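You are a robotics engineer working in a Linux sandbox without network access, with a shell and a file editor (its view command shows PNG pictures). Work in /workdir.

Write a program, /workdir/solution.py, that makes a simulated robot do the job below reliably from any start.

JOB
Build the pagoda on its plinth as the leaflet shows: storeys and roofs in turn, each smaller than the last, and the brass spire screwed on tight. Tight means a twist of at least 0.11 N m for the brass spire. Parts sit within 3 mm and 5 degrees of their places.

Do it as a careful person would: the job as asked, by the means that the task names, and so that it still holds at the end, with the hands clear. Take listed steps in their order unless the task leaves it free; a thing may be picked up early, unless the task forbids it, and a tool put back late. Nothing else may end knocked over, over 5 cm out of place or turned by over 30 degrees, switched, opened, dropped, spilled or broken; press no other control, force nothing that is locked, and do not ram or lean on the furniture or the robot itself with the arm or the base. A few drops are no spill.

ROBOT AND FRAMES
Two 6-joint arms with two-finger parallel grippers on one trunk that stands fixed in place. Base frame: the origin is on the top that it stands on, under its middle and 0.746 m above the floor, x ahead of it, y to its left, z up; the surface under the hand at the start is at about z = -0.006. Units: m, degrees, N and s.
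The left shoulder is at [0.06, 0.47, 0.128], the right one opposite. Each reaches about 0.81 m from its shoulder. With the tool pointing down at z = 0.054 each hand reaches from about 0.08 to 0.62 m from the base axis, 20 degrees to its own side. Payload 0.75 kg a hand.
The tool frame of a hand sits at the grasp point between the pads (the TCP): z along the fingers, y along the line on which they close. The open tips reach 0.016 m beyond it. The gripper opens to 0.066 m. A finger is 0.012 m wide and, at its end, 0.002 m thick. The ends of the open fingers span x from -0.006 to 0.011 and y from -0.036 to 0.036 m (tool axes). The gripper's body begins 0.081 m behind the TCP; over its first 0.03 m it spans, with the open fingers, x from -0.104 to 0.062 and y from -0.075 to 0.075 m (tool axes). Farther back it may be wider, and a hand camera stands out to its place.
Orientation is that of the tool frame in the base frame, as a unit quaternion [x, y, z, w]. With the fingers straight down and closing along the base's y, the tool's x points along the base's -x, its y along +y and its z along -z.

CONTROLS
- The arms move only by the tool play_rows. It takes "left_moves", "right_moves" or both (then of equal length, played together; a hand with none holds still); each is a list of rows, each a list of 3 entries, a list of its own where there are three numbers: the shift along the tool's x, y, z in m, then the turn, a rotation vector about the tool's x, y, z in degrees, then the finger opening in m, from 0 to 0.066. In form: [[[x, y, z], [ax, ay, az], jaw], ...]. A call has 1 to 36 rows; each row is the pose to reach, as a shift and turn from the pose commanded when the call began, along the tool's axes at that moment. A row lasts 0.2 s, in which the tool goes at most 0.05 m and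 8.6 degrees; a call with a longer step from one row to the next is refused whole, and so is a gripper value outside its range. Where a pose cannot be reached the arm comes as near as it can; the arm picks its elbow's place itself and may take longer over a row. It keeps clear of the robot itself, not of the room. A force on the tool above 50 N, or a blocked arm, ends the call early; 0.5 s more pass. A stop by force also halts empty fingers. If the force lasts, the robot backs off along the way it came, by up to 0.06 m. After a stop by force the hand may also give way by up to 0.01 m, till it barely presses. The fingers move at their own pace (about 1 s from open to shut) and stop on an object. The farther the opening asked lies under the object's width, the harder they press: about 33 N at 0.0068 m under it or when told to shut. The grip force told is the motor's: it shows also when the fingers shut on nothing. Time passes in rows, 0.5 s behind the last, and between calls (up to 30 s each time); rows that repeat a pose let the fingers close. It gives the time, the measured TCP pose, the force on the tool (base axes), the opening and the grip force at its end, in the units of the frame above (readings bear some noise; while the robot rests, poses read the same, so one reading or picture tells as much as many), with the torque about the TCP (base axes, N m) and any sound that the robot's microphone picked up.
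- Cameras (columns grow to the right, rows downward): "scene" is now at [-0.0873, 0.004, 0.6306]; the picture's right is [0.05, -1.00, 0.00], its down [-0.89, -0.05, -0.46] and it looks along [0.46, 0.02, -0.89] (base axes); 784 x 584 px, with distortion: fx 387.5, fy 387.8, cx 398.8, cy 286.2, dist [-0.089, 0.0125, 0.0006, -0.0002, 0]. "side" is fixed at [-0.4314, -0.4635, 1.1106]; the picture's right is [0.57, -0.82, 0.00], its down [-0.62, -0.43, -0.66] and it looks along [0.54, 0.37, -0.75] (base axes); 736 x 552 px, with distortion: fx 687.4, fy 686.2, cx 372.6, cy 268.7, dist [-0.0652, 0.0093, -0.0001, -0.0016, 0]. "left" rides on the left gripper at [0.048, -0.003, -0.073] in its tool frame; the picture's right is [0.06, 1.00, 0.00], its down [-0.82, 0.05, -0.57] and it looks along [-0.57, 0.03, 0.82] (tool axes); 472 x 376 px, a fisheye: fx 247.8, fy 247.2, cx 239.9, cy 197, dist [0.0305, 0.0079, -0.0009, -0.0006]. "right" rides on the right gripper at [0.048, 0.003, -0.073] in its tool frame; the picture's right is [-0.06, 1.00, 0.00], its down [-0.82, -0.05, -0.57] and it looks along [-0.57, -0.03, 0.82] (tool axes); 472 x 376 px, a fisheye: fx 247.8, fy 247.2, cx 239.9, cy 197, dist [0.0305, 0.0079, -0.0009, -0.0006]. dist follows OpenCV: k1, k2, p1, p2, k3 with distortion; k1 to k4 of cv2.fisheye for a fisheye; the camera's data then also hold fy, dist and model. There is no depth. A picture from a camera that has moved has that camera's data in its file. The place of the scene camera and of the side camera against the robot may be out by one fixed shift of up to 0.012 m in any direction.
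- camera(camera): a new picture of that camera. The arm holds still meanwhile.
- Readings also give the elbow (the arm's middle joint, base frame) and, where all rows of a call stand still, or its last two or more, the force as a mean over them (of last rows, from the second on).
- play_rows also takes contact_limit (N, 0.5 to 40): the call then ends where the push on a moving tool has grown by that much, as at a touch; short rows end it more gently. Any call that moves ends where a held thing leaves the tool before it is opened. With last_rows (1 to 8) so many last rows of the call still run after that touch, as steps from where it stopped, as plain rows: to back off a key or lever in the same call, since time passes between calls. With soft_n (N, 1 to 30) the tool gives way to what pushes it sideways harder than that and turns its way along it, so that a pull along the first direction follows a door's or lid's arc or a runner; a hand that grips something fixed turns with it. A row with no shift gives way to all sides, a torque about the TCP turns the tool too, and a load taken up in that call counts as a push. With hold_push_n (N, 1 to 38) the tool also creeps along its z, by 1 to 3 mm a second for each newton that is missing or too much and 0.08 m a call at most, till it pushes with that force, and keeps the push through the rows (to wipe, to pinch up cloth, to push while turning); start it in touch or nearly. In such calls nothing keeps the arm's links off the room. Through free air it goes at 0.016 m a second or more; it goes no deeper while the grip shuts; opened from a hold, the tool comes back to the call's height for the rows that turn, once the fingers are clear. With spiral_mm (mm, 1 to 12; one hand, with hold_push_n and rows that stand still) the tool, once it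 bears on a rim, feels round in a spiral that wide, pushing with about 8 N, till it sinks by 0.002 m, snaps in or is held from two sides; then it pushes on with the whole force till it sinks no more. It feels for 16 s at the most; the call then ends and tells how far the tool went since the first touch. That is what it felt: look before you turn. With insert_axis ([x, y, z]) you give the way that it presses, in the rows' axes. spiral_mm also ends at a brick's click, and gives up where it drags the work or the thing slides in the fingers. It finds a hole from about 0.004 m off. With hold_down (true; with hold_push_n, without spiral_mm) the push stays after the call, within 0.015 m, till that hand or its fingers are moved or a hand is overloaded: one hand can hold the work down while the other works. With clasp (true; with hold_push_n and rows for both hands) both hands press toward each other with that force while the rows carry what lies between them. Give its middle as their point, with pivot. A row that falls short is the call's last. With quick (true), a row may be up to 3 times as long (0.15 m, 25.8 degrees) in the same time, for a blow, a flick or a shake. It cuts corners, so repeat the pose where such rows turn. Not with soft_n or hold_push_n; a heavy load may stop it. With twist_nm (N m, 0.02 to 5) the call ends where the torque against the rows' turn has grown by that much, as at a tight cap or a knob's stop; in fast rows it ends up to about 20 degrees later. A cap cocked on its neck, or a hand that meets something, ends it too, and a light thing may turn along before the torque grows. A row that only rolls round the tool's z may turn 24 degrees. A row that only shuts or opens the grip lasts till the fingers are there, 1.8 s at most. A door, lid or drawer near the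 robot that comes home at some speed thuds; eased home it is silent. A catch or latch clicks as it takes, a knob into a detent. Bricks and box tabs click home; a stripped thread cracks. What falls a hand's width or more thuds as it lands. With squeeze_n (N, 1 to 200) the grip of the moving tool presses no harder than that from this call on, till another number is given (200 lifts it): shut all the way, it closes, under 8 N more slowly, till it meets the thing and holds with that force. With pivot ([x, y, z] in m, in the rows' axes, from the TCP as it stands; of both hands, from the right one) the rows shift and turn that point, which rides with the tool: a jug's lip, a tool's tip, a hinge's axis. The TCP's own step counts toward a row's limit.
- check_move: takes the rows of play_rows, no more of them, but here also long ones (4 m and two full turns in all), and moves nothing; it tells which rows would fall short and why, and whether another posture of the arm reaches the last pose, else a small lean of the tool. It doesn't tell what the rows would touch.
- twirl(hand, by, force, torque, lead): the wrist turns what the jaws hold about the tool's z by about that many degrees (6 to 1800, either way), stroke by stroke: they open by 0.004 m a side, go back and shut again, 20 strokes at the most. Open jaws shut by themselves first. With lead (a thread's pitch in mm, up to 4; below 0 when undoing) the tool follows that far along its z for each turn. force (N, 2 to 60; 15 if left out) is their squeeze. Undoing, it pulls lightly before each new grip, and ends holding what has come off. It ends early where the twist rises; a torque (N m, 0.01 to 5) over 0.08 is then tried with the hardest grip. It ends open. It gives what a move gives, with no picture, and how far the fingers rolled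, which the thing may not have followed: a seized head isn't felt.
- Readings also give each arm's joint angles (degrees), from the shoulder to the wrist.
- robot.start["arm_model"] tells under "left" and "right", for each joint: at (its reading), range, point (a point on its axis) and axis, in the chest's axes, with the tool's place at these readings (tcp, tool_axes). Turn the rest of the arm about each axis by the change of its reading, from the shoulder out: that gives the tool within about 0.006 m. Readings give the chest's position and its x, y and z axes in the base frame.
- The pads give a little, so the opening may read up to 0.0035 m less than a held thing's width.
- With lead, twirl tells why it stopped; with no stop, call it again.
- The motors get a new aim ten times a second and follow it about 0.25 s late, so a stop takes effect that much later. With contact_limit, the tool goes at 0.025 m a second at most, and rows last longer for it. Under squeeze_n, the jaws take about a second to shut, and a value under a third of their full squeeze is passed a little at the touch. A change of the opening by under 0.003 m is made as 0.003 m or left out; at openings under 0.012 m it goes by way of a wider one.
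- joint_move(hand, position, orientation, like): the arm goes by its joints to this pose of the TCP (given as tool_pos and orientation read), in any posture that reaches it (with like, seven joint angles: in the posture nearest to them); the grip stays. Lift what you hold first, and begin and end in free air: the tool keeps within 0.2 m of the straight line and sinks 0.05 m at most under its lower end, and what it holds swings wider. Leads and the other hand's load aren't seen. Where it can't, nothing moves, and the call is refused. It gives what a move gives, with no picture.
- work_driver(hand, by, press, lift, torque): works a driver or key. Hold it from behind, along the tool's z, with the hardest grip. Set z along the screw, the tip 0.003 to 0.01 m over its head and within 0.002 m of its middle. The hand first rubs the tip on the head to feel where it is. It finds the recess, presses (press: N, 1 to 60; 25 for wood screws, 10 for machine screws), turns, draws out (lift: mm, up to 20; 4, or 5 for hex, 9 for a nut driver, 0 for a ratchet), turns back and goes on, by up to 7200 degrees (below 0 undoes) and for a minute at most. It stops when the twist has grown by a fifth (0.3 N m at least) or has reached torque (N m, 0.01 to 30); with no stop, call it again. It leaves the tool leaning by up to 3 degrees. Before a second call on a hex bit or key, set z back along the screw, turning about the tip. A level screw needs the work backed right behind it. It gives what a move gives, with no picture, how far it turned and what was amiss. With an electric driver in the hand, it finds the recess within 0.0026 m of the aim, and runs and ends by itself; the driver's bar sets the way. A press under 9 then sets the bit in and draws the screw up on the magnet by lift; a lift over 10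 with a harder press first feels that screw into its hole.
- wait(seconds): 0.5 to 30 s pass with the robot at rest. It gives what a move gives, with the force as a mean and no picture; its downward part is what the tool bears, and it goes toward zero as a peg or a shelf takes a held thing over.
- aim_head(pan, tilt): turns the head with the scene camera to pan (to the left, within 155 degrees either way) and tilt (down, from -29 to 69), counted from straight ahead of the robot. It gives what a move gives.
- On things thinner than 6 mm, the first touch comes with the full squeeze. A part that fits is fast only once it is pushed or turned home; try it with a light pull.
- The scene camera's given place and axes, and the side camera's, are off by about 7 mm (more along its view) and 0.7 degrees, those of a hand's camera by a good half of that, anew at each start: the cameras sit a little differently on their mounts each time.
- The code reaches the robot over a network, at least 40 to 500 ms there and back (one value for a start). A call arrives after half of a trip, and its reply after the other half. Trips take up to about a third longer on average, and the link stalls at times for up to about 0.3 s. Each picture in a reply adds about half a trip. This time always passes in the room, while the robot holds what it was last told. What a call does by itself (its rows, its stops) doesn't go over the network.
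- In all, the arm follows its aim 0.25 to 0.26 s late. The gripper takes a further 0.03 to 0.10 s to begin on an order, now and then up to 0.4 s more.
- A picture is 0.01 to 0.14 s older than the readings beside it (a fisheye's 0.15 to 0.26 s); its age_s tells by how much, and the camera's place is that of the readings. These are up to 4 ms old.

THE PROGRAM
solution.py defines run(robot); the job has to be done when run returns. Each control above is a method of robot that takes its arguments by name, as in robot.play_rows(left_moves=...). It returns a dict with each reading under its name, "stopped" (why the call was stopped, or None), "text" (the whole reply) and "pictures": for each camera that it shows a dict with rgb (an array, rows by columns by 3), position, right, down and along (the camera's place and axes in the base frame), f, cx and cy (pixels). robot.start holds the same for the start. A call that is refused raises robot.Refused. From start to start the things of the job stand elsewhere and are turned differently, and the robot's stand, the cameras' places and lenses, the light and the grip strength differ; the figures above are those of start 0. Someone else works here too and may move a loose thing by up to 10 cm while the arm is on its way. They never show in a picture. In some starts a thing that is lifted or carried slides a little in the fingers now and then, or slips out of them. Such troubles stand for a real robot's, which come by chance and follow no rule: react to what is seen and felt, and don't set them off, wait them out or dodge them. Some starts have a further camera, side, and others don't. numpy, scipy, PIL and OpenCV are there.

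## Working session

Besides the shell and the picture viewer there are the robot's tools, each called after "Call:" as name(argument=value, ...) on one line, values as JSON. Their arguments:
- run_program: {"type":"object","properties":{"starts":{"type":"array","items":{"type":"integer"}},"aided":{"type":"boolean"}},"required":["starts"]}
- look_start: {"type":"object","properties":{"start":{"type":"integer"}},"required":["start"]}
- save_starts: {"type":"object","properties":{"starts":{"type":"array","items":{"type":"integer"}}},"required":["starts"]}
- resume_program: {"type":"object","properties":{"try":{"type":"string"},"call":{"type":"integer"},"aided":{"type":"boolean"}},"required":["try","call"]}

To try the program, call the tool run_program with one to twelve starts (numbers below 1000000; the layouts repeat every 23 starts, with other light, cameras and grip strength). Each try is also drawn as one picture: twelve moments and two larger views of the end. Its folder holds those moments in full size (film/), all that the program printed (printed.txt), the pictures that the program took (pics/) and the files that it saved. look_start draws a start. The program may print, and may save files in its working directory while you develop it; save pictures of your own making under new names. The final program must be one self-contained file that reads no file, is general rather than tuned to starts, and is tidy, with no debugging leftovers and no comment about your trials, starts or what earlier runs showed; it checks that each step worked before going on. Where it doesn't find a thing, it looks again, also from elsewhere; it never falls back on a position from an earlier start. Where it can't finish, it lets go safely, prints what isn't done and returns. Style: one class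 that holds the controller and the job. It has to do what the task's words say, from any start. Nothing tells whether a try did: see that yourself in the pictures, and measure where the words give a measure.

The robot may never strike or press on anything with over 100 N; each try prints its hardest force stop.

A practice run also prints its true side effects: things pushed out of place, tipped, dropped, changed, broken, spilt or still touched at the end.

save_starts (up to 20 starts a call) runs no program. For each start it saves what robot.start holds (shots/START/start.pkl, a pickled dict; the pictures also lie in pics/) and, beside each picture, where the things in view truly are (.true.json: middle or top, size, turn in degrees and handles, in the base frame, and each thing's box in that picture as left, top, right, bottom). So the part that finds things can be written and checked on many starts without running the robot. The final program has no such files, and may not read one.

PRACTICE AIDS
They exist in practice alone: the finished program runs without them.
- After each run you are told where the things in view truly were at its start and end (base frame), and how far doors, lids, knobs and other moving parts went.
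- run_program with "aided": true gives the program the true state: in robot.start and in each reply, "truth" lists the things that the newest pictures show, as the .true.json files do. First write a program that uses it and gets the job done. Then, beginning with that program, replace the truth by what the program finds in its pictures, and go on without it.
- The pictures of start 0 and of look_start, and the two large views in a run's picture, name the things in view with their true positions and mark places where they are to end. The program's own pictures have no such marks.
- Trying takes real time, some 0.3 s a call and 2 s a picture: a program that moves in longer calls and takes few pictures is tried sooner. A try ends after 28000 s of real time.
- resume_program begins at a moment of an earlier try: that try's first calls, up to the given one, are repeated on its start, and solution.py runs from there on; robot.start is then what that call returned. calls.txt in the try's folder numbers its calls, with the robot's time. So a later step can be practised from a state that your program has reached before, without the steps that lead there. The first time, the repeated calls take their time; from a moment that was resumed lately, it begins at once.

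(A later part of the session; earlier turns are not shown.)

View /workdir/pics/m.jpg

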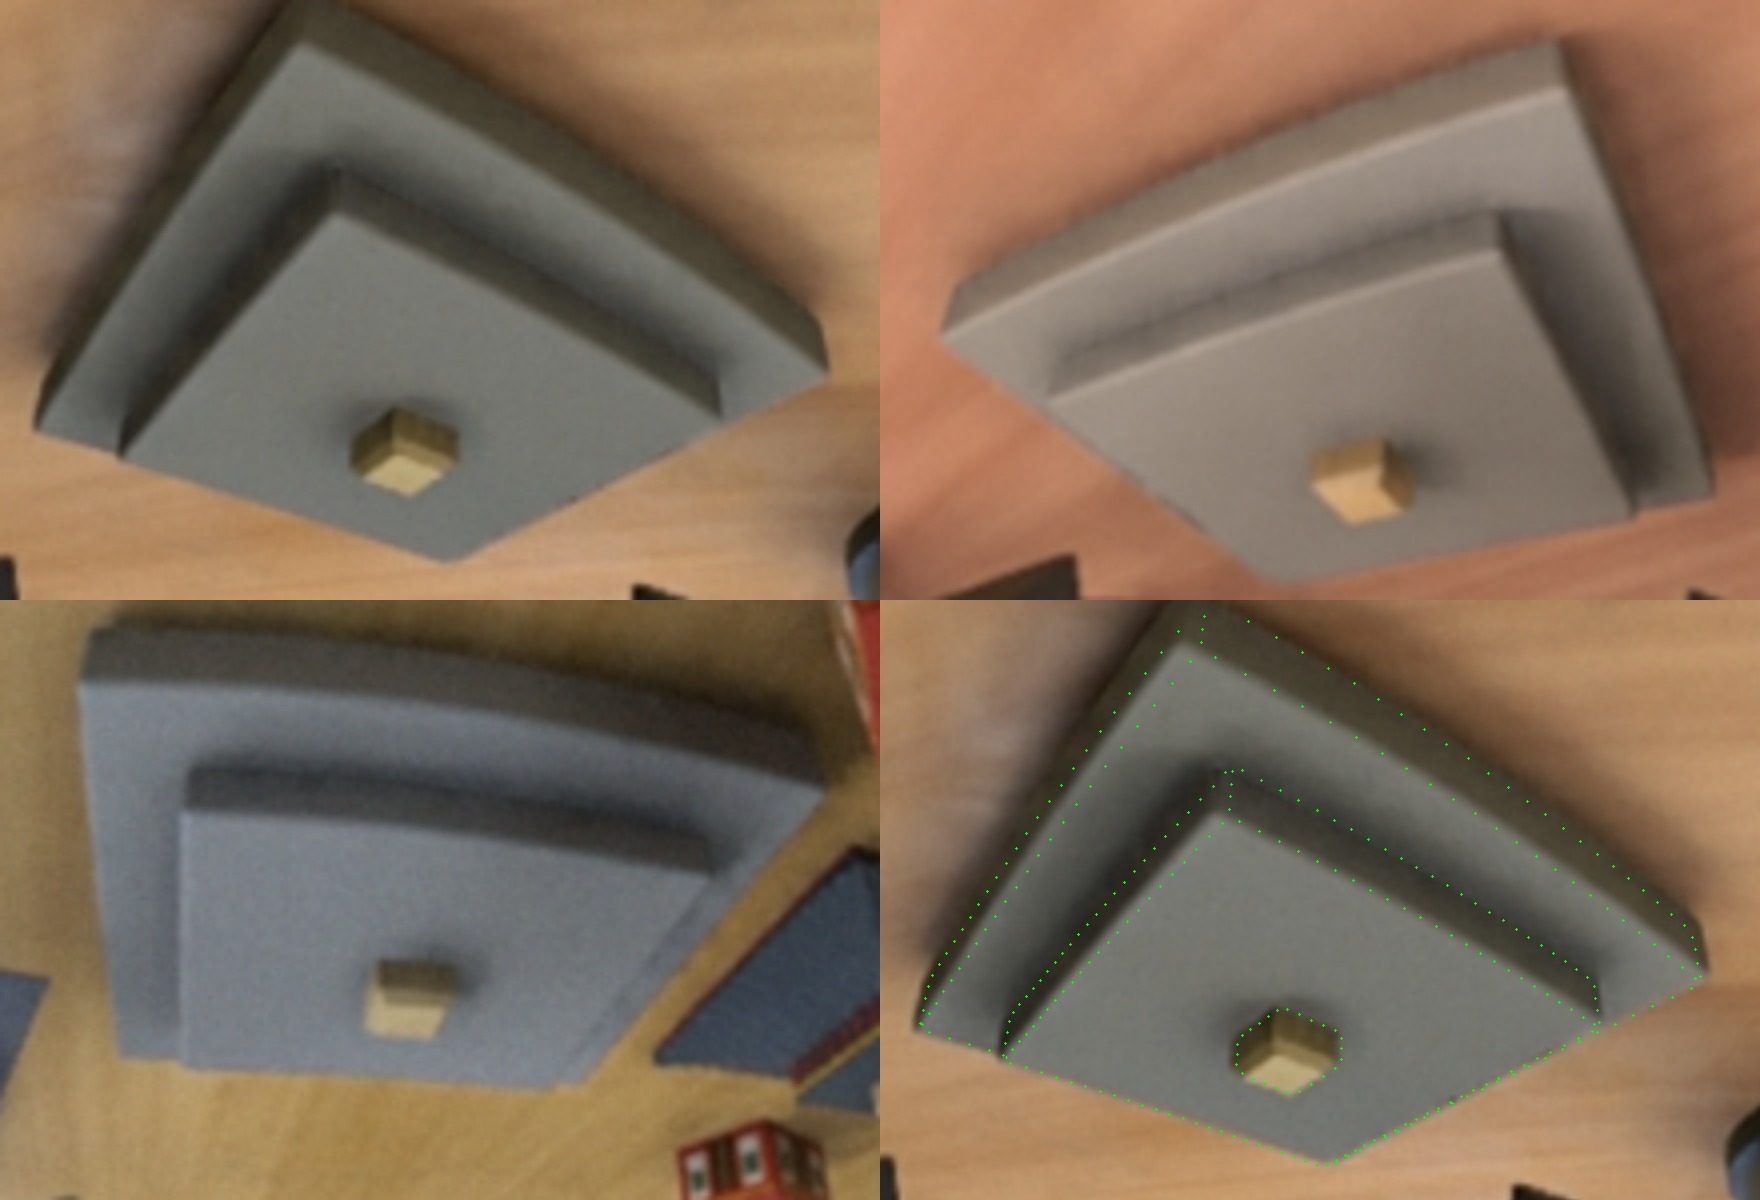

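```bash
cd /workdir && ls && wc -l src/* && cat mk.sh && cat src/v0.py src/v1.py
```

```text
__pycache__
col.py
dump.py
ed.py
fing.pkl
fing.py
geo.pkl
geo.py
geo2.py
geo3.py
geo4.pkl
geo4.py
hyst.pkl
kin.py
lib.py
mk.sh
mont.py
oor.py
pics
runs
shots
solution.py
src
start0
t1.py
t10.py
t11.py
t12.py
t13.py
t14.py
t15.py
t2.py
t3.py
t4.py
t5.py
t6.py
t7.py
t8.py
t9.py
vis.py
  359 src/c0.py
  229 src/c1.py
  203 src/c2.py
   47 src/c3.py
   93 src/dev.py
   10 src/e0.py
   17 src/e1.py
   20 src/e2.py
   19 src/e3.py
   82 src/k0.py
   65 src/k1.py
  126 src/v0.py
   89 src/v1.py
   85 src/v2.py
  112 src/v3.py
   11 src/x0.py
 1567 total
#!/bin/bash
# mk.sh final | mk.sh dev 'extra python'
cd /workdir/src; cat v0.py v1.py v2.py v3.py k0.py k1.py c?.py > ../solution.py
if [ "$1" = dev ]; then cat x0.py dev.py >> ../solution.py; echo "$2" >> ../solution.py; fi
python3 -m py_compile ../solution.py
from types import SimpleNamespace
import cv2
import numpy as np
from scipy.sparse.csgraph import dijkstra
from scipy.spatial import ConvexHull
from scipy.spatial.transform import Rotation

TABLE, RED, WALL, SLATE, STONE, WOOD, BRASS, GOLD, FINGER, RAIL, FRAME, PANE, DOOR = range(13)
inv = np.linalg.inv

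def pose(place=(0, 0, 0), axes=None):
    T = np.eye(4)
    T[:3, 3] = place
    if axes is not None:
        T[:3, :3] = axes
    return T

def twist(x):
    return pose(x[:3], cv2.Rodrigues(np.asarray(x[3:], float))[0])

def untwist(T):
    return np.r_[T[:3, 3], Rotation.from_matrix(T[:3, :3]).as_rotvec()]

def turn(axis, degrees):
    return twist(np.r_[0, 0, 0, np.radians(degrees) * np.eye(3)['xyz'.index(axis)]])

def carry(T, points):
    return np.asarray(points) @ T[:3, :3].T + T[:3, 3]

def unit(v):
    return v / (np.linalg.norm(v, axis=-1, keepdims=True) + 1e-12)

def lathe(sides, profile):
    r, z = np.array([(0, 0)] + [p[:2] for p in profile], float).T / 1000
    z[0] = z[1]
    stuff = [p[2] for p in profile]
    angle = 2 * np.pi * np.arange(sides) / sides
    out = np.c_[np.cos(angle), np.sin(angle), np.zeros(sides)]
    corner = (out + np.roll(out, -1, 0)) / (1 + np.cos(angle[1]))
    up = np.array([0, 0, 1.0])
    rings = [a * corner + b * up for a, b in zip(r, z)]
    normals = [unit(dz * out - dr * up) for dr, dz in zip(np.diff(r), np.diff(z))]
    edges, planes, stuffs = [], [], []
    for i, n in enumerate(normals):
        if i:
            edges.append(np.stack([np.roll(rings[i], 1, 0), rings[i], normals[i - 1], n], 1))
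        if z[i + 1] > z[i]:
            edges.append(np.stack([rings[i], rings[i + 1], n, np.roll(n, -1, 0)], 1))
            planes.append(np.vstack([np.c_[n, (n * rings[i]).sum(1)], np.r_[up, z[i + 1]], np.r_[-up, -z[i]]]))
            stuffs.append([stuff[i]] * sides + [stuff[i + 1], stuff[i - 1]])
    return SimpleNamespace(edges=np.vstack(edges), planes=np.array(planes), stuffs=np.array(stuffs), round=sides > 4, panels=[])

def paint(shape, wall, panels):
    """Put mirrored panels (from, to, bottom, top, material) on all four walls of a shape."""
    shape.panels, edges = panels, [shape.edges]
    for near, far, low, high, _ in panels:
        corners = np.array([(wall, far, low), (wall, far, high), (wall, near, high), (wall, near, low), (wall, far, low)])
        sides = np.array([(a, b, (1, 0, 0), (1, 0, 0)) for a, b in zip(corners, corners[1:] if near else corners[1:3])])
        edges += [carry(turn('z', a), sides * (1, mirror, 1)) for a in (0, 90, 180, 270) for mirror in (-1, 1)]
    shape.edges = np.vstack(edges)
    return shape

def cast(bodies, directions):
    depth = np.full(len(directions), np.inf)
    stuff = np.full(len(directions), TABLE)
    owner = np.full(len(directions), -1)
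    face = np.full(len(directions), -1)
    for k, (shape, T) in enumerate(bodies):
        normals = shape.planes[..., :3] @ T[:3, :3].T
        slope = (directions @ normals.reshape(-1, 3).T).reshape(len(directions), *normals.shape[:2])
        t = (shape.planes[..., 3] + normals @ T[:3, 3]) / np.where(np.abs(slope) < 1e-9, 1e-9, slope)
        entry = np.where(slope <= -1e-9, t, -np.inf)
        near = entry.max(2)
        near[(near >= np.where(slope > -1e-9, t, np.inf).min(2)) | (near <= 0)] = np.inf
        rows = np.flatnonzero(near.min(1) < depth)
        solid = near[rows].argmin(1)
        side = entry[rows, solid].argmax(1)
        depth[rows], stuff[rows], owner[rows] = near[rows, solid], shape.stuffs[solid, side], k
        face[rows] = solid * 100 + side
        if shape.panels:
            rows = rows[stuff[rows] == WALL]
            hit = carry(inv(T), directions[rows] * depth[rows, None])
            out, up = np.abs(hit[:, :2]).min(1), hit[:, 2]
            for near, far, low, high, material in shape.panels:
                stuff[rows[(near <= out) & (out < far) & (low < up) & (up < high)]] = material
    return depth, stuff, owner, face

def project(view, X):
    k = view.dist
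    if view.fisheye:
        r = np.hypot(X[..., 0], X[..., 1]) + 1e-12
        t = np.minimum(np.arctan2(r, X[..., 2]), 1.6)
        s = t * np.polyval([k[3], k[2], k[1], k[0], 1], t * t) / r
        x, y = X[..., 0] * s, X[..., 1] * s
    else:
        z = np.maximum(X[..., 2], 1e-3)
        a, b = X[..., 0] / z, X[..., 1] / z
        r2 = np.minimum(a * a + b * b, 3)
        s = np.polyval([k[4], k[1], k[0], 1], r2)
        x = a * s + 2 * k[2] * a * b + k[3] * (r2 + 2 * a * a)
        y = b * s + k[2] * (r2 + 2 * b * b) + 2 * k[3] * a * b
    return np.stack([x, y], -1) * view.focal + view.centre

def rays(view, pixels):
    flat = ((np.asarray(pixels, float) - view.centre) / view.focal).reshape(-1, 1, 2)
    undistort = cv2.fisheye.undistortPoints if view.fisheye else cv2.undistortPoints
    flat = undistort(flat, np.eye(3), view.dist).reshape(-1, 2)
    return unit(np.c_[flat, np.ones(len(flat))])

def make_view(picture):
    axes = np.array([picture[k] for k in ('right', 'down', 'along')], float).T
    rgb = np.asarray(picture['rgb'], np.float32)
    return SimpleNamespace(
        rgb=rgb, smooth=cv2.GaussianBlur(rgb, (0, 0), 0.7), size=np.array(rgb.shape[1::-1]),
        pose=pose(picture['position'], Rotation.from_matrix(axes).as_matrix()),
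        focal=np.array([picture['f'], picture.get('fy', picture['f'])]), centre=np.array([picture['cx'], picture['cy']]),
        dist=np.array(picture['dist'], float), fisheye=picture['model'] == 'fisheye', 
        hidden=np.zeros(rgb.shape[:2], bool), known=np.zeros(rgb.shape[:2], bool))

def sample(image, pixels):
    flat = pixels.reshape(len(pixels), -1, 2).astype(np.float32)
    return cv2.remap(image, flat, None, cv2.INTER_LINEAR, borderMode=cv2.BORDER_REPLICATE).reshape(pixels.shape[:-1] + image.shape[2:])

def inside(view, pixels, margin=3):
    ok = ((pixels > margin) & (pixels < view.size - 1 - margin)).all(-1)
    return ok & (np.linalg.norm(pixels - view.centre, axis=-1) < 268) if view.fisheye else ok

TONES = {TABLE: (150, 118, 78), RED: (160, 45, 32), WALL: (100, 38, 25), SLATE: (48, 50, 55), STONE: (115, 110, 110),
         WOOD: (180, 145, 110), BRASS: (120, 82, 14), GOLD: (125, 88, 35), FINGER: (30, 30, 30), RAIL: (52, 26, 24),
         FRAME: (140, 120, 110), PANE: (45, 62, 42), DOOR: (48, 30, 18)}

def tint(rgb):
    logs = np.log(np.asarray(rgb, np.float32) + 8)
    return np.stack([0.6 * logs.mean(-1), 1.5 * (logs[..., 0] - logs[..., 1]), 1.2 * (logs[..., 1] - logs[..., 2])], -1)

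TINTS = tint([TONES[k] for k in sorted(TONES)])

def outline(view, group, T, others=(), spacing=3):
    """Sample points on the edges of a group of parts that a camera sees, with the change of colour to expect."""
    bodies = [(shape, T @ place) for shape, place in group]
    found = []
    for k, (shape, place) in enumerate(group):
        a, b, n1, n2 = shape.edges.transpose(1, 0, 2)
        sight = inv(bodies[k][1])[:3, 3] - a
        front1, front2 = (n1 * sight).sum(1) > 0, (n2 * sight).sum(1) > 0
        a, b = carry(place, a), carry(place, b)
        length = np.linalg.norm(project(view, carry(T, a)) - project(view, carry(T, b)), axis=1)
        count = np.clip(np.round(length / spacing), 1, 24).astype(int) * ((front1 != front2) if shape.round else (front1 | front2))
        edge = np.repeat(np.arange(len(a)), count)
        share = (np.arange(len(edge)) - np.repeat(np.cumsum(count) - count, count) + 0.5) / count[edge]
        found.append(np.c_[a[edge] + share[:, None] * (b - a)[edge], unit(b - a)[edge], count[edge], edge, share])
    found = np.vstack(found)
    X = carry(T, found[:, :3])
    pixels = project(view, X)
    keep = inside(view, pixels) & (X[:, 2] > 0.01)
    keep[keep] &= ~view.hidden[tuple(np.round(pixels[keep]).astype(int).T[::-1])]
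    if keep.any():
        keep[keep] &= cast(bodies + list(others), unit(X[keep]))[0] > np.linalg.norm(X[keep], axis=1) - 0.0006
    if keep.sum() < 8:
        return None
    found, pixels = found[keep], pixels[keep]
    across = unit(project(view, carry(T, found[:, :3] + 1e-4 * found[:, 3:6])) - pixels)[:, ::-1] * (1, -1)
    _, stuff, owner, face = cast(bodies + list(others), rays(view, np.vstack([pixels + 0.9 * across, pixels - 0.9 * across])))
    stuff, owner, face = stuff.reshape(2, -1), owner.reshape(2, -1), face.reshape(2, -1)
    change = TINTS[stuff[0]] - TINTS[stuff[1]]
    contrast = np.linalg.norm(change, axis=1)
    crease = (stuff == STONE).all(0) & (face[0] != face[1])
    keep = ((contrast > 0.25) & ~np.isin(stuff, (RED, WALL)).all(0) & ~np.isin(stuff, (WOOD, TABLE)).all(0)) | crease
    if keep.sum() < 8:
        return None
    weight = np.where(crease, 0.15, 1) / (0.3 + 0.05 * found[:, 6])
    return SimpleNamespace(points=found[keep, :3], pixels=pixels[keep], across=across[keep], change=unit(change)[keep],
                           crease=crease[keep], weight=weight[keep], stuff=stuff[:, keep], edge=found[keep, 7].astype(int), share=found[keep, 8])

def edge_candidates(view, rim, reach):
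    """The four likeliest edges along each sample's normal: offsets in pixels and strengths from 0 to 1."""
    s = np.arange(-reach - 1.5, reach + 1.6, 0.5)
    line = rim.pixels[:, None] + s[:, None] * rim.across[:, None]
    along = 1.3 * rim.across[:, None, ::-1] * (1, -1)
    rgb = (sample(view.smooth, line - along) + sample(view.smooth, line) + sample(view.smooth, line + along)) / 3
    step = tint(rgb[:, 4:]) - tint(rgb[:, :-4])
    match = np.where(rim.crease[:, None], 2.5 * np.abs(step[..., 0]), (step * rim.change[:, None]).sum(2))[:, 1:-1]
    slope = np.linalg.norm(rgb[:, 3:-1] - rgb[:, 1:-3], axis=2)
    before, here, after = slope[:, :-2], slope[:, 1:-1], slope[:, 2:]
    match = np.maximum(match, 0) ** 2
    strength = np.where((here > before) & (here >= after), match / (match + 0.012), 0)
    offset = s[3:-3] + np.clip(0.25 * (before - after) / np.minimum(before - 2 * here + after, -1e-6), -0.25, 0.25)
    best = np.argsort(-strength, axis=1)[:, :4]
    return np.take_along_axis(offset, best, 1), np.take_along_axis(strength, best, 1)

def missed(guess, doubt):
    return SimpleNamespace(pose=guess, doubt=doubt, score=0.0, support=0.0, rim=None)

def fit(view, group, guess, doubt, others=(), start=None, reaches=(6, 3, 2)):
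    """Pose of a group in the camera's frame by its edges; doubt is the covariance of the guess in the group's axes."""
    T = guess if start is None else start
    firmness = inv(doubt)
    for reach in reaches:
        rim = outline(view, group, T, others)
        if rim is None:
            return missed(guess, doubt)
        offset, strength = edge_candidates(view, rim, reach)
        X = carry(T, rim.points)
        slope = np.stack([((project(view, X + 1e-5 * axis) - rim.pixels) * rim.across).sum(1) for axis in T[:3, :3].T], 1) / 1e-5
        J = np.c_[slope, np.cross(rim.points, slope)]
        x, strayed = np.zeros(6), untwist(inv(guess) @ T)
        for blur in np.geomspace(reach / 2, max(0.6, reach / 5), 6):
            miss = offset - (J @ x)[:, None]
            odds = strength * np.exp(-0.5 * (miss / blur) ** 2)
            belief = odds / (odds.sum(1, keepdims=True) + 0.1) * rim.weight[:, None] / max(1, blur ** 2)
            H = J.T @ (J * belief.sum(1)[:, None]) + firmness
            x += np.linalg.solve(H, J.T @ (belief * miss).sum(1) - firmness @ (strayed + x))
        T = T @ twist(x)
    agreed = (strength * np.exp(-0.5 * ((offset - (J @ x)[:, None]) / 0.8) ** 2)).max(1) * rim.weight
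    return SimpleNamespace(pose=T, doubt=inv(H), score=agreed.sum() / rim.weight.sum(), support=agreed.sum(), rim=rim)
```

```bash
cd /workdir && cat src/v2.py src/v3.py
```

```text
def peg(z, stuff):
    return [(8, z, stuff), (8, z + 8, WOOD), (6.2, z + 10, WOOD), (0, z + 10, WOOD)]

def make_parts():
    """The parts in building order; sizes in the profiles are mm, as (half width, height, material beneath)."""
    profile = [(65, 3.4, STONE), (65, 18.4, STONE), (47.5, 18.4, STONE), (47.5, 31, STONE)] + peg(31, STONE)
    parts = [SimpleNamespace(name='plinth', stuff=STONE, shape=lathe(4, profile), half=0.065, rise=0.031)]
    for k, deck in enumerate((27.7, 23.75, 19.85, 13.7)):
        wall, eave = 29 - 4 * k, 60 - 7.5 * k
        profile = [(wall, 0, RED), (wall, 25.4, WALL), (wall, 27.5, GOLD), (wall, 30, WALL)] + peg(30, RED)
        half = wall / 1000
        shape = paint(lathe(4, profile), half, [(0.385 * half, 0.785 * half, 0.0048, 0.0231, FRAME), (0, 0.28 * half, 0.001, 0.023, DOOR),
                                                (0.45 * half, 0.715 * half, 0.0111, 0.0197, PANE)])
        parts.append(SimpleNamespace(name=f'storey {k + 1}', stuff=RED, shape=shape, half=half, rise=0.030, width=2 * half, tips=0.013))
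        profile = [(eave, 0, SLATE), (eave, 3, RAIL), (eave, 4.4, SLATE), (deck, 15.6, SLATE), (deck, 23.9, RAIL),
                   (deck, 26.3, GOLD), (deck, 28, SLATE)]
        profile += peg(28, SLATE) if k < 3 else [(2.4, 28, SLATE), (2.4, 37, BRASS), (0, 37, BRASS)]
        parts.append(SimpleNamespace(name=f'roof {k + 1}', stuff=SLATE, shape=lathe(4, profile), half=eave / 1000,
                                     rise=0.028, width=deck / 500, tips=0.0185))
    profile = [(11.5, 0), (11.5, 12.8), (8.4, 16.5), (4.3, 20.1), (2.2, 20.1)]
    for r, z in zip(np.linspace(6.8, 4.8, 5), np.linspace(21.9, 41.9, 5)):
        profile += [(2.2, z - 1), (r, z - 1), (r, z + 1), (2.2, z + 1)]
    profile += [(2.2, 46.6), (3.95, 49.3), (0.9, 55), (0, 55)]
    parts.append(SimpleNamespace(name='spire', stuff=BRASS, shape=lathe(20, [(*p, BRASS) for p in profile]), half=0.0115,
                                 rise=0.055, width=0.023, tips=0.003))
    return parts

PARTS = make_parts()
SPIRE = len(PARTS) - 1
OPEN = 0.066
FINGER_EDGES = np.array([[(9.66, 0.03, 16.91), (-0.58, -0.06, 16.83)], [(-0.94, 0.12, 15.31), (-23.74, 6.43, -51.52)],
                         [(8.32, 1.73, 18.49), (17.69, 21.26, -27.41)], [(10.89, 6.17, -42.69), (18.80, 7.31, -51.12)],
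                         [(4.35, 7.69, -54.72), (19.60, 8.00, -54.60)]]) / 1000
FINGER_HULL = np.array([(10.5, -0.3, 17.5), (-1.5, -0.5, 17.5), (-25, 6, -52), (-26, 30, -60), (40, 30, -60), (25, 22, -35),
                        (19, 21, -27), (10, 3, 18)]) / 1000

def finger_mask(view, mount, gap):
    mask = np.zeros(view.rgb.shape[:2], np.uint8)
    for side in (-1, 1):
        corners = project(view, carry(inv(mount), (FINGER_HULL + (0, gap / 2, 0)) * (1, side, 1)))
        cv2.fillConvexPoly(mask, cv2.convexHull(np.round(corners).astype(np.int32)), 1)
    return cv2.dilate(mask, np.ones((3, 3))) > 0

def finger_solids(gap):
    """Both fingers as a shape that hides what lies behind it."""
    hulls = [ConvexHull((FINGER_HULL + (0, gap / 2, 0)) * (1, side, 1)).equations * (1, 1, 1, -1) for side in (-1, 1)]
    return SimpleNamespace(edges=np.zeros((0, 4, 3)), planes=np.array(hulls), stuffs=np.full((2, len(hulls[0])), FINGER), round=False, panels=[])

def find_mount(views, nominal):
    """Where a hand's camera truly sits on the tool, from the edges of the open fingers in its pictures."""
    points, runs, signs = [], [], []
    for side in (-1, 1):
        for (a, b), sign, count in zip(FINGER_EDGES, (1, 1, -1, 1, -1), (3, 14, 14, 6, 6)):
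            share = np.linspace(0.06, 0.92, count) if count > 6 else np.linspace(0.2, 0.8, count)
            points += list((a + share[:, None] * (b - a) + (0, OPEN / 2, 0)) * (1, side, 1))
            runs += [(b - a) * (1, side, 1) * 0.01] * count
            signs += [-sign * side] * count
    points, view = np.array(points), views[0]
    seen = lambda mount, X=points: project(view, carry(inv(mount), X))
    across = unit(seen(nominal, points + runs) - seen(nominal))[:, ::-1] * (1, -1) * np.array(signs)[:, None]
    greys = [np.log(v.smooth.mean(2) + 20) for v in views]

    def contrast(pixels, step):
        rise = [sample(g, pixels + step * across) - sample(g, pixels - step * across) for g in greys]
        return np.mean(np.clip(rise, -0.1, 0.5), 0) * inside(view, pixels)

    span = np.arange(-0.012, 0.0121, 0.0008)
    shifts = np.stack(np.meshgrid(span, span, span), -1).reshape(-1, 3)
    scores = contrast(project(view, carry(inv(nominal), points - shifts[:, None])), 2.5).sum(1)
    mount = pose(shifts[scores.argmax()]) @ nominal
    firmness = np.diag([0.004] * 3 + [np.radians(0.3)] * 3) ** 2
    for reach in (5, 3, 2.5, 2.5):
        pixels, s = seen(mount), np.arange(-reach, reach + 0.01, 0.25)[:, None]
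        line = pixels + s[..., None] * across
        rise = sum(sample(v.smooth.mean(2), line + 0.5 * across) - sample(v.smooth.mean(2), line - 0.5 * across) for v in views)
        peak = np.maximum(rise, 0) ** 2 * (np.abs(s - s[rise.argmax(0), 0]) < 2)
        offset = (peak * s).sum(0) / (peak.sum(0) + 1e-9)
        J = np.stack([((seen(mount @ twist(1e-6 * e)) - pixels) * across).sum(1) for e in np.eye(6)], 1) / 1e-6
        x, strayed = np.zeros(6), untwist(inv(nominal) @ mount)
        for _ in range(5):
            weight = (rise.max(0) > 5 * len(views)) * inside(view, pixels) / (0.16 + (offset - J @ x) ** 2)
            x = np.linalg.solve(J.T @ (J * weight[:, None]) + inv(firmness), J.T @ (weight * offset) - inv(firmness) @ strayed)
        mount = mount @ twist(x)
    return mount

def spread(across, up, tilt, yaw):
    """Covariance of a pose from its deviations in m and degrees."""
    return np.diag(np.r_[across, across, up, np.radians([tilt, tilt, yaw])] ** 2)

def lattice(span, step, heights=(0,)):
    line = np.arange(-span, span + 1e-9, step)
    return np.stack(np.meshgrid(line, line, heights), -1).reshape(-1, 3)

def search(view, group, guesses, shifts, doubt, others=(), keep=2):
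    """The best fit after trying each guess (base frame) at each shift."""
    back = inv(view.pose)
    step = np.diff(np.unique(shifts[:, 0])).min(initial=1) * view.focal[0] / np.linalg.norm((back @ guesses[0])[:3, 3])
    blur = float(np.clip(0.5 * step, 1, 3))
    slopes = np.stack(np.gradient(cv2.GaussianBlur(tint(view.smooth), (0, 0), blur), axis=(1, 0)), -1) * 2.5 * blur
    slopes[view.hidden] = 0
    slopes = np.pad(slopes, ((1, 1), (1, 1), (0, 0), (0, 0)))
    ranked = []
    for guess in guesses:
        rim = outline(view, group, back @ guess, others, spacing=5)
        if rim is not None:
            pixels = project(view, carry(back @ guess, rim.points) + (shifts @ back[:3, :3].T)[:, None])
            u, v = np.clip(np.round(pixels) + 1, 0, view.size + 1).astype(int).transpose(2, 0, 1)
            wanted = (rim.change[:, :, None] * rim.across[:, None] * ~rim.crease[:, None, None]).astype(np.float32)
            match = np.maximum(np.einsum('snck,nck->sn', slopes[v, u], wanted), 0) ** 2
            scores = (match / (match + 0.05)) @ rim.weight / rim.weight.sum()
            ranked.append((scores.max(), back @ pose(shifts[scores.argmax()]) @ guess))
    ranked.sort(key=lambda entry: -entry[0])
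    reaches = (7, 4, 3, 2) if blur > 1.5 else (4, 2, 2)
    fits = [fit(view, group, T, doubt, others, reaches=reaches) for _, T in ranked[:keep]]
    return max(fits, key=lambda f: f.score, default=missed(back @ guesses[0], doubt))

CELL = 0.0025
LYING = pose((0, 0, 0.0088)) @ turn('y', 102) @ pose((0, 0, -0.012))

def ramp(image, low, high):
    return np.clip((image - low) / (high - low), 0, 1)

def disc(radius):
    return cv2.getStructuringElement(cv2.MORPH_ELLIPSE, (2 * int(radius / CELL) + 1,) * 2)

def top_view(view, centre, span):
    """The picture laid on a level square round centre: each cell's place, and its colour against the table's."""
    line = np.arange(-span, span, CELL)
    places = np.stack(np.broadcast_arrays(centre[0] + line[:, None], centre[1] + line, centre[2]), -1)
    X = carry(inv(view.pose), places)
    pixels = project(view, X)
    seen = inside(view, pixels) & (X[..., 2] > 0.02) & (sample((view.hidden | view.known).astype(np.float32), pixels) < 0.5)
    tints = tint(sample(view.smooth, pixels))
    warm = seen & (tints[..., 1:].sum(-1) > 0.3)
    table = np.median(tints[warm], 0) if warm.any() else TINTS[TABLE]
    light, red, yellow = (tints - table).transpose(2, 0, 1)
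    return SimpleNamespace(places=places, seen=seen, light=light, red=red, yellow=yellow, dark=ramp(-light, 0.08, 0.25),
                           grey=ramp(-(red + yellow) / table[1:].sum(), 0.3, 0.6))

def spots(view, stuff, centre, span, count):
    """Poses on the table where the colours suggest a part of this material, likeliest first."""
    height = {RED: 0.022, SLATE: 0.008, STONE: 0.02, BRASS: 0.009}[stuff]
    top = top_view(view, centre + (0, 0, height), span)
    body, size = {RED: (ramp(top.red, 0.25, 0.6), 0.012), SLATE: (top.grey * top.dark, 0.027),
                  STONE: (top.grey * (1 - 0.7 * top.dark), 0.04),
                  BRASS: (ramp(top.yellow, 0.1, 0.5) * ramp(-top.red, -0.6, -0.35), 0.01)}[stuff]
    body = cv2.morphologyEx((body * top.seen).astype(np.float32), cv2.MORPH_CLOSE, disc(min(0.7 * size, 0.02)))
    likely = cv2.GaussianBlur(body, (0, 0), size / CELL) - 0.6 * cv2.GaussianBlur(body, (0, 0), 2.5 * size / CELL)
    peaks = np.argwhere((likely == cv2.dilate(likely, disc(0.025))) & (likely > 0.06))
    found = []
    for i, j in peaks[np.argsort(-likely[tuple(peaks.T)])][:count]:
        place, yaw = top.places[i, j] - (0, 0, height), 0
        if stuff == BRASS:
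            away = top.places[..., :2] - place[:2]
            far = np.linalg.norm(away, axis=-1)
            tail = (away * (body * (far > 0.016) * (far < 0.045))[..., None]).sum((0, 1))
            yaw = np.degrees(np.arctan2(tail[1], tail[0]))
        found.append(pose(place) @ turn('z', yaw))
    return found

def find_parts(view, wanted, centre, span):
    """Fits (in the camera's frame) of those wanted parts that stand on the table round centre."""
    found, near = {}, view.fisheye
    shifts = lattice(0.018, 0.003, (-0.012, 0, 0.012)) if near else lattice(0.012, 0.003)
    for stuff in {PARTS[k].stuff for k in wanted}:
        kin = [k for k, part in enumerate(PARTS) if part.stuff == stuff]
        for spot in spots(view, stuff, np.array(centre), span, 3 if near or stuff == BRASS else len(kin) + 4):
            if stuff == BRASS and not near:
                if not any(np.linalg.norm((view.pose @ f.pose - spot)[:2, 3]) < 0.04 for f in found.values()):
                    found.setdefault(SPIRE, missed(inv(view.pose) @ spot @ LYING, None))
                continue
            if stuff == BRASS:
                guesses, doubt = [spot @ turn('z', a) @ LYING for a in range(-30, 31, 10)] + [spot], spread(0.006, 0.006, 4, 4)
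            else:
                guesses, doubt = [spot @ turn('z', a) for a in range(0, 90, 10)], spread(0.01, 0.01, 4 if near else 1, 6)
            fits = {k: search(view, [(PARTS[k].shape, np.eye(4))], guesses, shifts, doubt) for k in kin}
            k = max(fits, key=lambda k: fits[k].score)
            if k in wanted and fits[k].score > (found[k].score if k in found else 0.45) and fits[k].support > 30:
                found[k] = fits[k]
    return found

def find_leaflet(view, table):
    """The leaning leaflet as a box, by the line where its paper meets the table."""
    top = top_view(view, (0.55, 0, table), 0.55)
    paper = np.where(top.seen, top.grey * (1 - 0.5 * top.dark), 0.4).astype(np.float32)
    x, y = np.meshgrid(*[np.arange(-0.3, 0.301, CELL)] * 2, indexing='ij')
    best = (0.35, None)
    for yaw in range(-36, 37, 2):
        back, side = carry(turn('z', -yaw), np.stack([x, y, 0 * x], -1)).transpose(2, 0, 1)[:2]
        strip = (np.abs(back) < 0.02) & (np.abs(side) < 0.205)
        ends = (back > 0) & (back < 0.04) & (np.abs(side) > 0.23) & (np.abs(side) < 0.28)
        kernel = np.sign(back) * strip / (strip.sum() / 2) - 0.6 * ends / ends.sum()
        score = cv2.filter2D(paper, -1, kernel.astype(np.float32))[:, 70:-70]
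        if score.max() > best[0]:
            best = (score.max(), pose(top.places[:, 70:-70][np.unravel_index(score.argmax(), score.shape)]) @ turn('z', yaw))
    return None if best[1] is None else box(best[1] @ turn('y', 18) @ pose((0.03, 0, 0.135)), 0.03, 0.215, 0.145)
```

```bash
cd /workdir && cat src/k0.py src/k1.py
```

```text
SHOULDERS = {'left': np.array([0.06, 0.47, 0.1278]), 'right': np.array([0.06, -0.47, 0.1278])}
OTHER = {'left': 'right', 'right': 'left'}
UPPER, CRANK, FORE, HAND = np.hypot(0.3, 0.06), np.arctan2(0.06, 0.3), 0.3, 0.1998
LOWEST, HIGHEST = np.radians([[-168, -98, 24, -165, 18, -168], [168, 65, 170, 165, 122, 168]])
STOPS = np.radians([[-174, -103, 15, -174, 5, -174], [174, 69, 177, 174, 125, 174]])
STIFFNESS = np.array([43, 265, 227, 78, 37, 10.4])

def forward(hand, q):
    """Tool poses of joint angles (any number of them)."""
    q = np.asarray(q)
    T = pose(SHOULDERS[hand])
    for j, (a, b), link in zip(range(6), [(0, 1), (2, 0), (2, 0), (0, 1), (2, 0), (0, 1)],
                               [(0, 0, 0), (0.06, 0, 0.3), (0, 0, FORE), (0, 0, 0), (0, 0, 0), (0, 0, HAND)]):
        joint = np.tile(np.eye(4), q.shape[:-1] + (1, 1))
        joint[..., a, a] = joint[..., b, b] = np.cos(q[..., j])
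        joint[..., b, a], joint[..., a, b] = np.sin(q[..., j]), -np.sin(q[..., j])
        T = T @ joint @ pose(link)
    return T

def solve(hand, T):
    """Joint angles of tool poses (any number of them); not a number where the arm is too short."""
    wrist = T[..., :3, 3] - HAND * T[..., :3, 2] - SHOULDERS[hand]
    waist, out = np.arctan2(wrist[..., 1], wrist[..., 0]), np.hypot(wrist[..., 0], wrist[..., 1])
    cosine = ((wrist ** 2).sum(-1) - UPPER ** 2 - FORE ** 2) / (2 * UPPER * FORE)
    bend = np.arccos(np.where(np.abs(cosine) <= 1, cosine, np.nan))
    lean = np.arctan2(out, wrist[..., 2]) - np.arctan2(FORE * np.sin(bend), UPPER + FORE * np.cos(bend))
    c, s, ca, sa = np.cos(waist), np.sin(waist), np.cos(lean + bend), np.sin(lean + bend)
    M = np.stack([c * ca, s * ca, -sa, -s, c, 0 * c, c * sa, s * sa, ca], -1).reshape(*c.shape, 3, 3) @ T[..., :3, :3]
    return np.stack([waist, lean - CRANK, bend + CRANK, np.arctan2(M[..., 1, 2], M[..., 0, 2]),
                     np.arccos(np.clip(M[..., 2, 2], -1, 1)), np.arctan2(M[..., 2, 1], -M[..., 2, 0])], -1)

def slack(hand, T, trim=0):
    """Degrees left to the nearest joint limit at each pose; negative out of reach."""
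    q = solve(hand, np.asarray(T)) - trim
    return np.nan_to_num(np.degrees(np.minimum(q - LOWEST, HIGHEST - q).min(-1)), nan=-90)

def downward(place, yaw=0, pitch=0):
    return pose(place) @ turn('z', yaw) @ turn('y', 180 - pitch)

def lifted(T, height):
    return pose((0, 0, height)) @ T

def heading(T):
    """Degrees by which a pose is turned about the vertical."""
    return np.degrees(np.arctan2(T[1, 0] - T[0, 1], T[0, 0] + T[1, 1]))

def upright(T):
    """The same place and heading, standing level."""
    return pose(T[:3, 3]) @ turn('z', heading(T))

def quartered(T, like):
    """The quarter turn of a square part's pose that is nearest to like."""
    return max((T @ turn('z', a) for a in (0, 90, 180, 270)), key=lambda Q: np.sum(Q[:3, :3] * like[:3, :3]))

def apart(a, b):
    """Distance (m) and angle (degrees) between two poses."""
    step = untwist(inv(a) @ b)
    return np.linalg.norm(step[:3]), np.degrees(np.linalg.norm(step[3:]))

def line(hand, start, end, stride=0.04, swing=7.5):
    """Joint angles from just after start to end, no more than stride (m) and swing (degrees) apart at the tool."""
    tools = forward(hand, np.linspace(start, end, 9))
    steps = np.array([apart(a, b) for a, b in zip(tools, tools[1:])]).max(0) * 8
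    return np.linspace(start, end, int(max(steps / (stride, swing))) + 2)[1:]

def droop(hand, q):
    """How far the soft joints typically hang beyond their command."""
    reach = np.linalg.norm((forward(hand, q)[..., :2, 3] - SHOULDERS[hand][:2]), axis=-1)
    return np.radians(np.multiply.outer(reach, [0, 2.1, 0, 0, 0, 0]) + [0, 0, 0.45, 0, 0, 0])

def bearing(hand, q, push):
    """How far the command has to lie beyond the joints for the tool to bear straight down with this force."""
    rise = np.stack([(forward(hand, q + 1e-5 * e) - forward(hand, q))[..., 2, 3] for e in np.eye(6)], -1) / 1e-5
    return -push * rise / STIFFNESS

def read_pose(reply, hand):
    return pose(reply[hand + '_tool_pos'], Rotation.from_quat(reply[hand + '_orientation']).as_matrix())

def facing(direction):
    """Axes whose z runs along direction."""
    return np.linalg.svd(np.array([direction]))[2][::-1].T

HAND_BALLS = np.array([(0, 0, -105, 40), (0, 48, -92, 30), (0, -48, -92, 30), (-48, 0, -103, 30), (-80, 0, -100, 27),
                       (44, 0, -88, 22), (0, 0, -150, 40), (0, 0, -200, 42)]) / 1000
FINGER_BALLS = np.array([(4, 2, 11, 6), (4, 6, -3, 11), (2, 10, -24, 17), (0, 15, -55, 26)]) / 1000
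UPPER_ARM = slice(22, 26)

def arm_balls(hand, tools, gap=OPEN):
    """Centres and radii of balls that cover the arm at these tool poses; the fingers come first."""
    q = solve(hand, tools)
    lean, fingers = q[..., 1] + CRANK, FINGER_BALLS + (0, gap / 2, 0, 0)
    elbow = SHOULDERS[hand] + UPPER * np.stack([np.cos(q[..., 0]) * np.sin(lean), np.sin(q[..., 0]) * np.sin(lean), np.cos(lean)], -1)
    local = np.vstack([fingers, fingers * (1, -1, 1, 1), HAND_BALLS])
    centres = local[:, :3] @ np.swapaxes(tools[..., :3, :3], -1, -2) + tools[..., None, :3, 3]
    fore = centres[..., -1:, :] + np.linspace(0.17, 1, 6)[:, None] * (elbow[..., None, :] - centres[..., -1:, :])
    upper = SHOULDERS[hand] + np.linspace(0.2, 0.8, 4)[:, None] * (elbow[..., None, :] - SHOULDERS[hand])
    return np.concatenate([centres, fore, upper], -2), np.r_[local[:, 3], [0.042] * 6, [0.055] * 4]

def box(T, *half):
    return SimpleNamespace(pose=T, half=np.array(half, float))

FIXED = [box(pose((0.005, y, 0)), 0.167, 0.103, 0.012) for y in (-0.47, 0.47)]
FIXED += [box(pose((0.06, y, 0.07)) @ turn('z', a), 0.066, 0.028, 0.08) for y in (-0.47, 0.47) for a in (0, 45, 90, 135)]
FIXED += [box(pose((-0.075, y, 0.04)), 0.065, 0.05, 0.04) for y in (-0.47, 0.47)]
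FIXED += [box(pose((0, 0, 0.035)) @ turn('z', a), 0.052, 0.022, 0.04) for a in (0, 45, 90, 135)]
FIXED += [box(pose((-0.09, 0, 0.26)) @ turn('y', -27), 0.035, 0.035, 0.22)]
HEAD = box(pose((-0.13, 0, 0.62)), 0.1, 0.1, 0.16)

def clearance(boxes, centres, radii):
    """Distance of each ball from each box (last axis)."""
    back = inv(np.array([b.pose for b in boxes]))
    local = (centres @ back[:, :3, :3].reshape(-1, 3).T).reshape(*centres.shape[:-1], len(boxes), 3) + back[:, :3, 3]
    beyond = np.abs(local) - [b.half for b in boxes]
    return np.linalg.norm(np.maximum(beyond, 0), axis=-1) + np.minimum(beyond.max(-1), 0) - radii[:, None]

def cover(view, boxes=(), centres=(), radii=()):
    """The pixels that these boxes and balls cover."""
    mask, back = np.zeros(view.hidden.shape, np.uint8), inv(view.pose)
    corners = np.stack(np.meshgrid(*[(-1, 1)] * 3), -1).reshape(-1, 3)
    for b in boxes:
        X = carry(back @ b.pose, corners * b.half)
        if X[:, 2].min() > 0.02:
            cv2.fillConvexPoly(mask, cv2.convexHull(project(view, X).astype(np.int32)), 1)
    for centre, radius in zip(centres, radii):
        X = carry(back, centre)
        if X[2] > max(radius, 0.4 * np.linalg.norm(X)):
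            scale = view.focal[0] / (np.linalg.norm(X) if view.fisheye else X[2])
            cv2.circle(mask, project(view, X).astype(int).tolist(), int(radius * scale), 1, -1)
    return mask > 0

PLATE = lathe(4, [(102, 0, SLATE), (102, 8, SLATE), (0, 8, SLATE)])
PLATES = [(PLATE, pose((x, y, -0.012))) for x in (0.068, -0.056) for y in (-0.47, 0.47)]

def part_boxes(k, T):
    part = PARTS[k]
    if part.stuff == BRASS:
        return [box(T @ pose((0, 0, 0.027)), 0.01, 0.01, 0.028)]
    slab = {STONE: 0.018, RED: 0.03, SLATE: 0.008}[part.stuff]
    core = {STONE: 0.048, RED: part.half, SLATE: 0.6 * part.half}[part.stuff]
    return [box(T @ pose((0, 0, z / 2)), half, half, z / 2) for half, z in ((part.half, slab), (core, part.rise), (0.008, part.rise + 0.01))]

def part_balls(k):
    """Centres of the small balls that stand for a carried part, in its own axes."""
    if k == SPIRE:
        return np.outer(np.linspace(0.008, 0.05, 5), (0, 0, 1))
    return lattice(PARTS[k].half - 0.003, (PARTS[k].half - 0.003) / 2, (0.008,))
```

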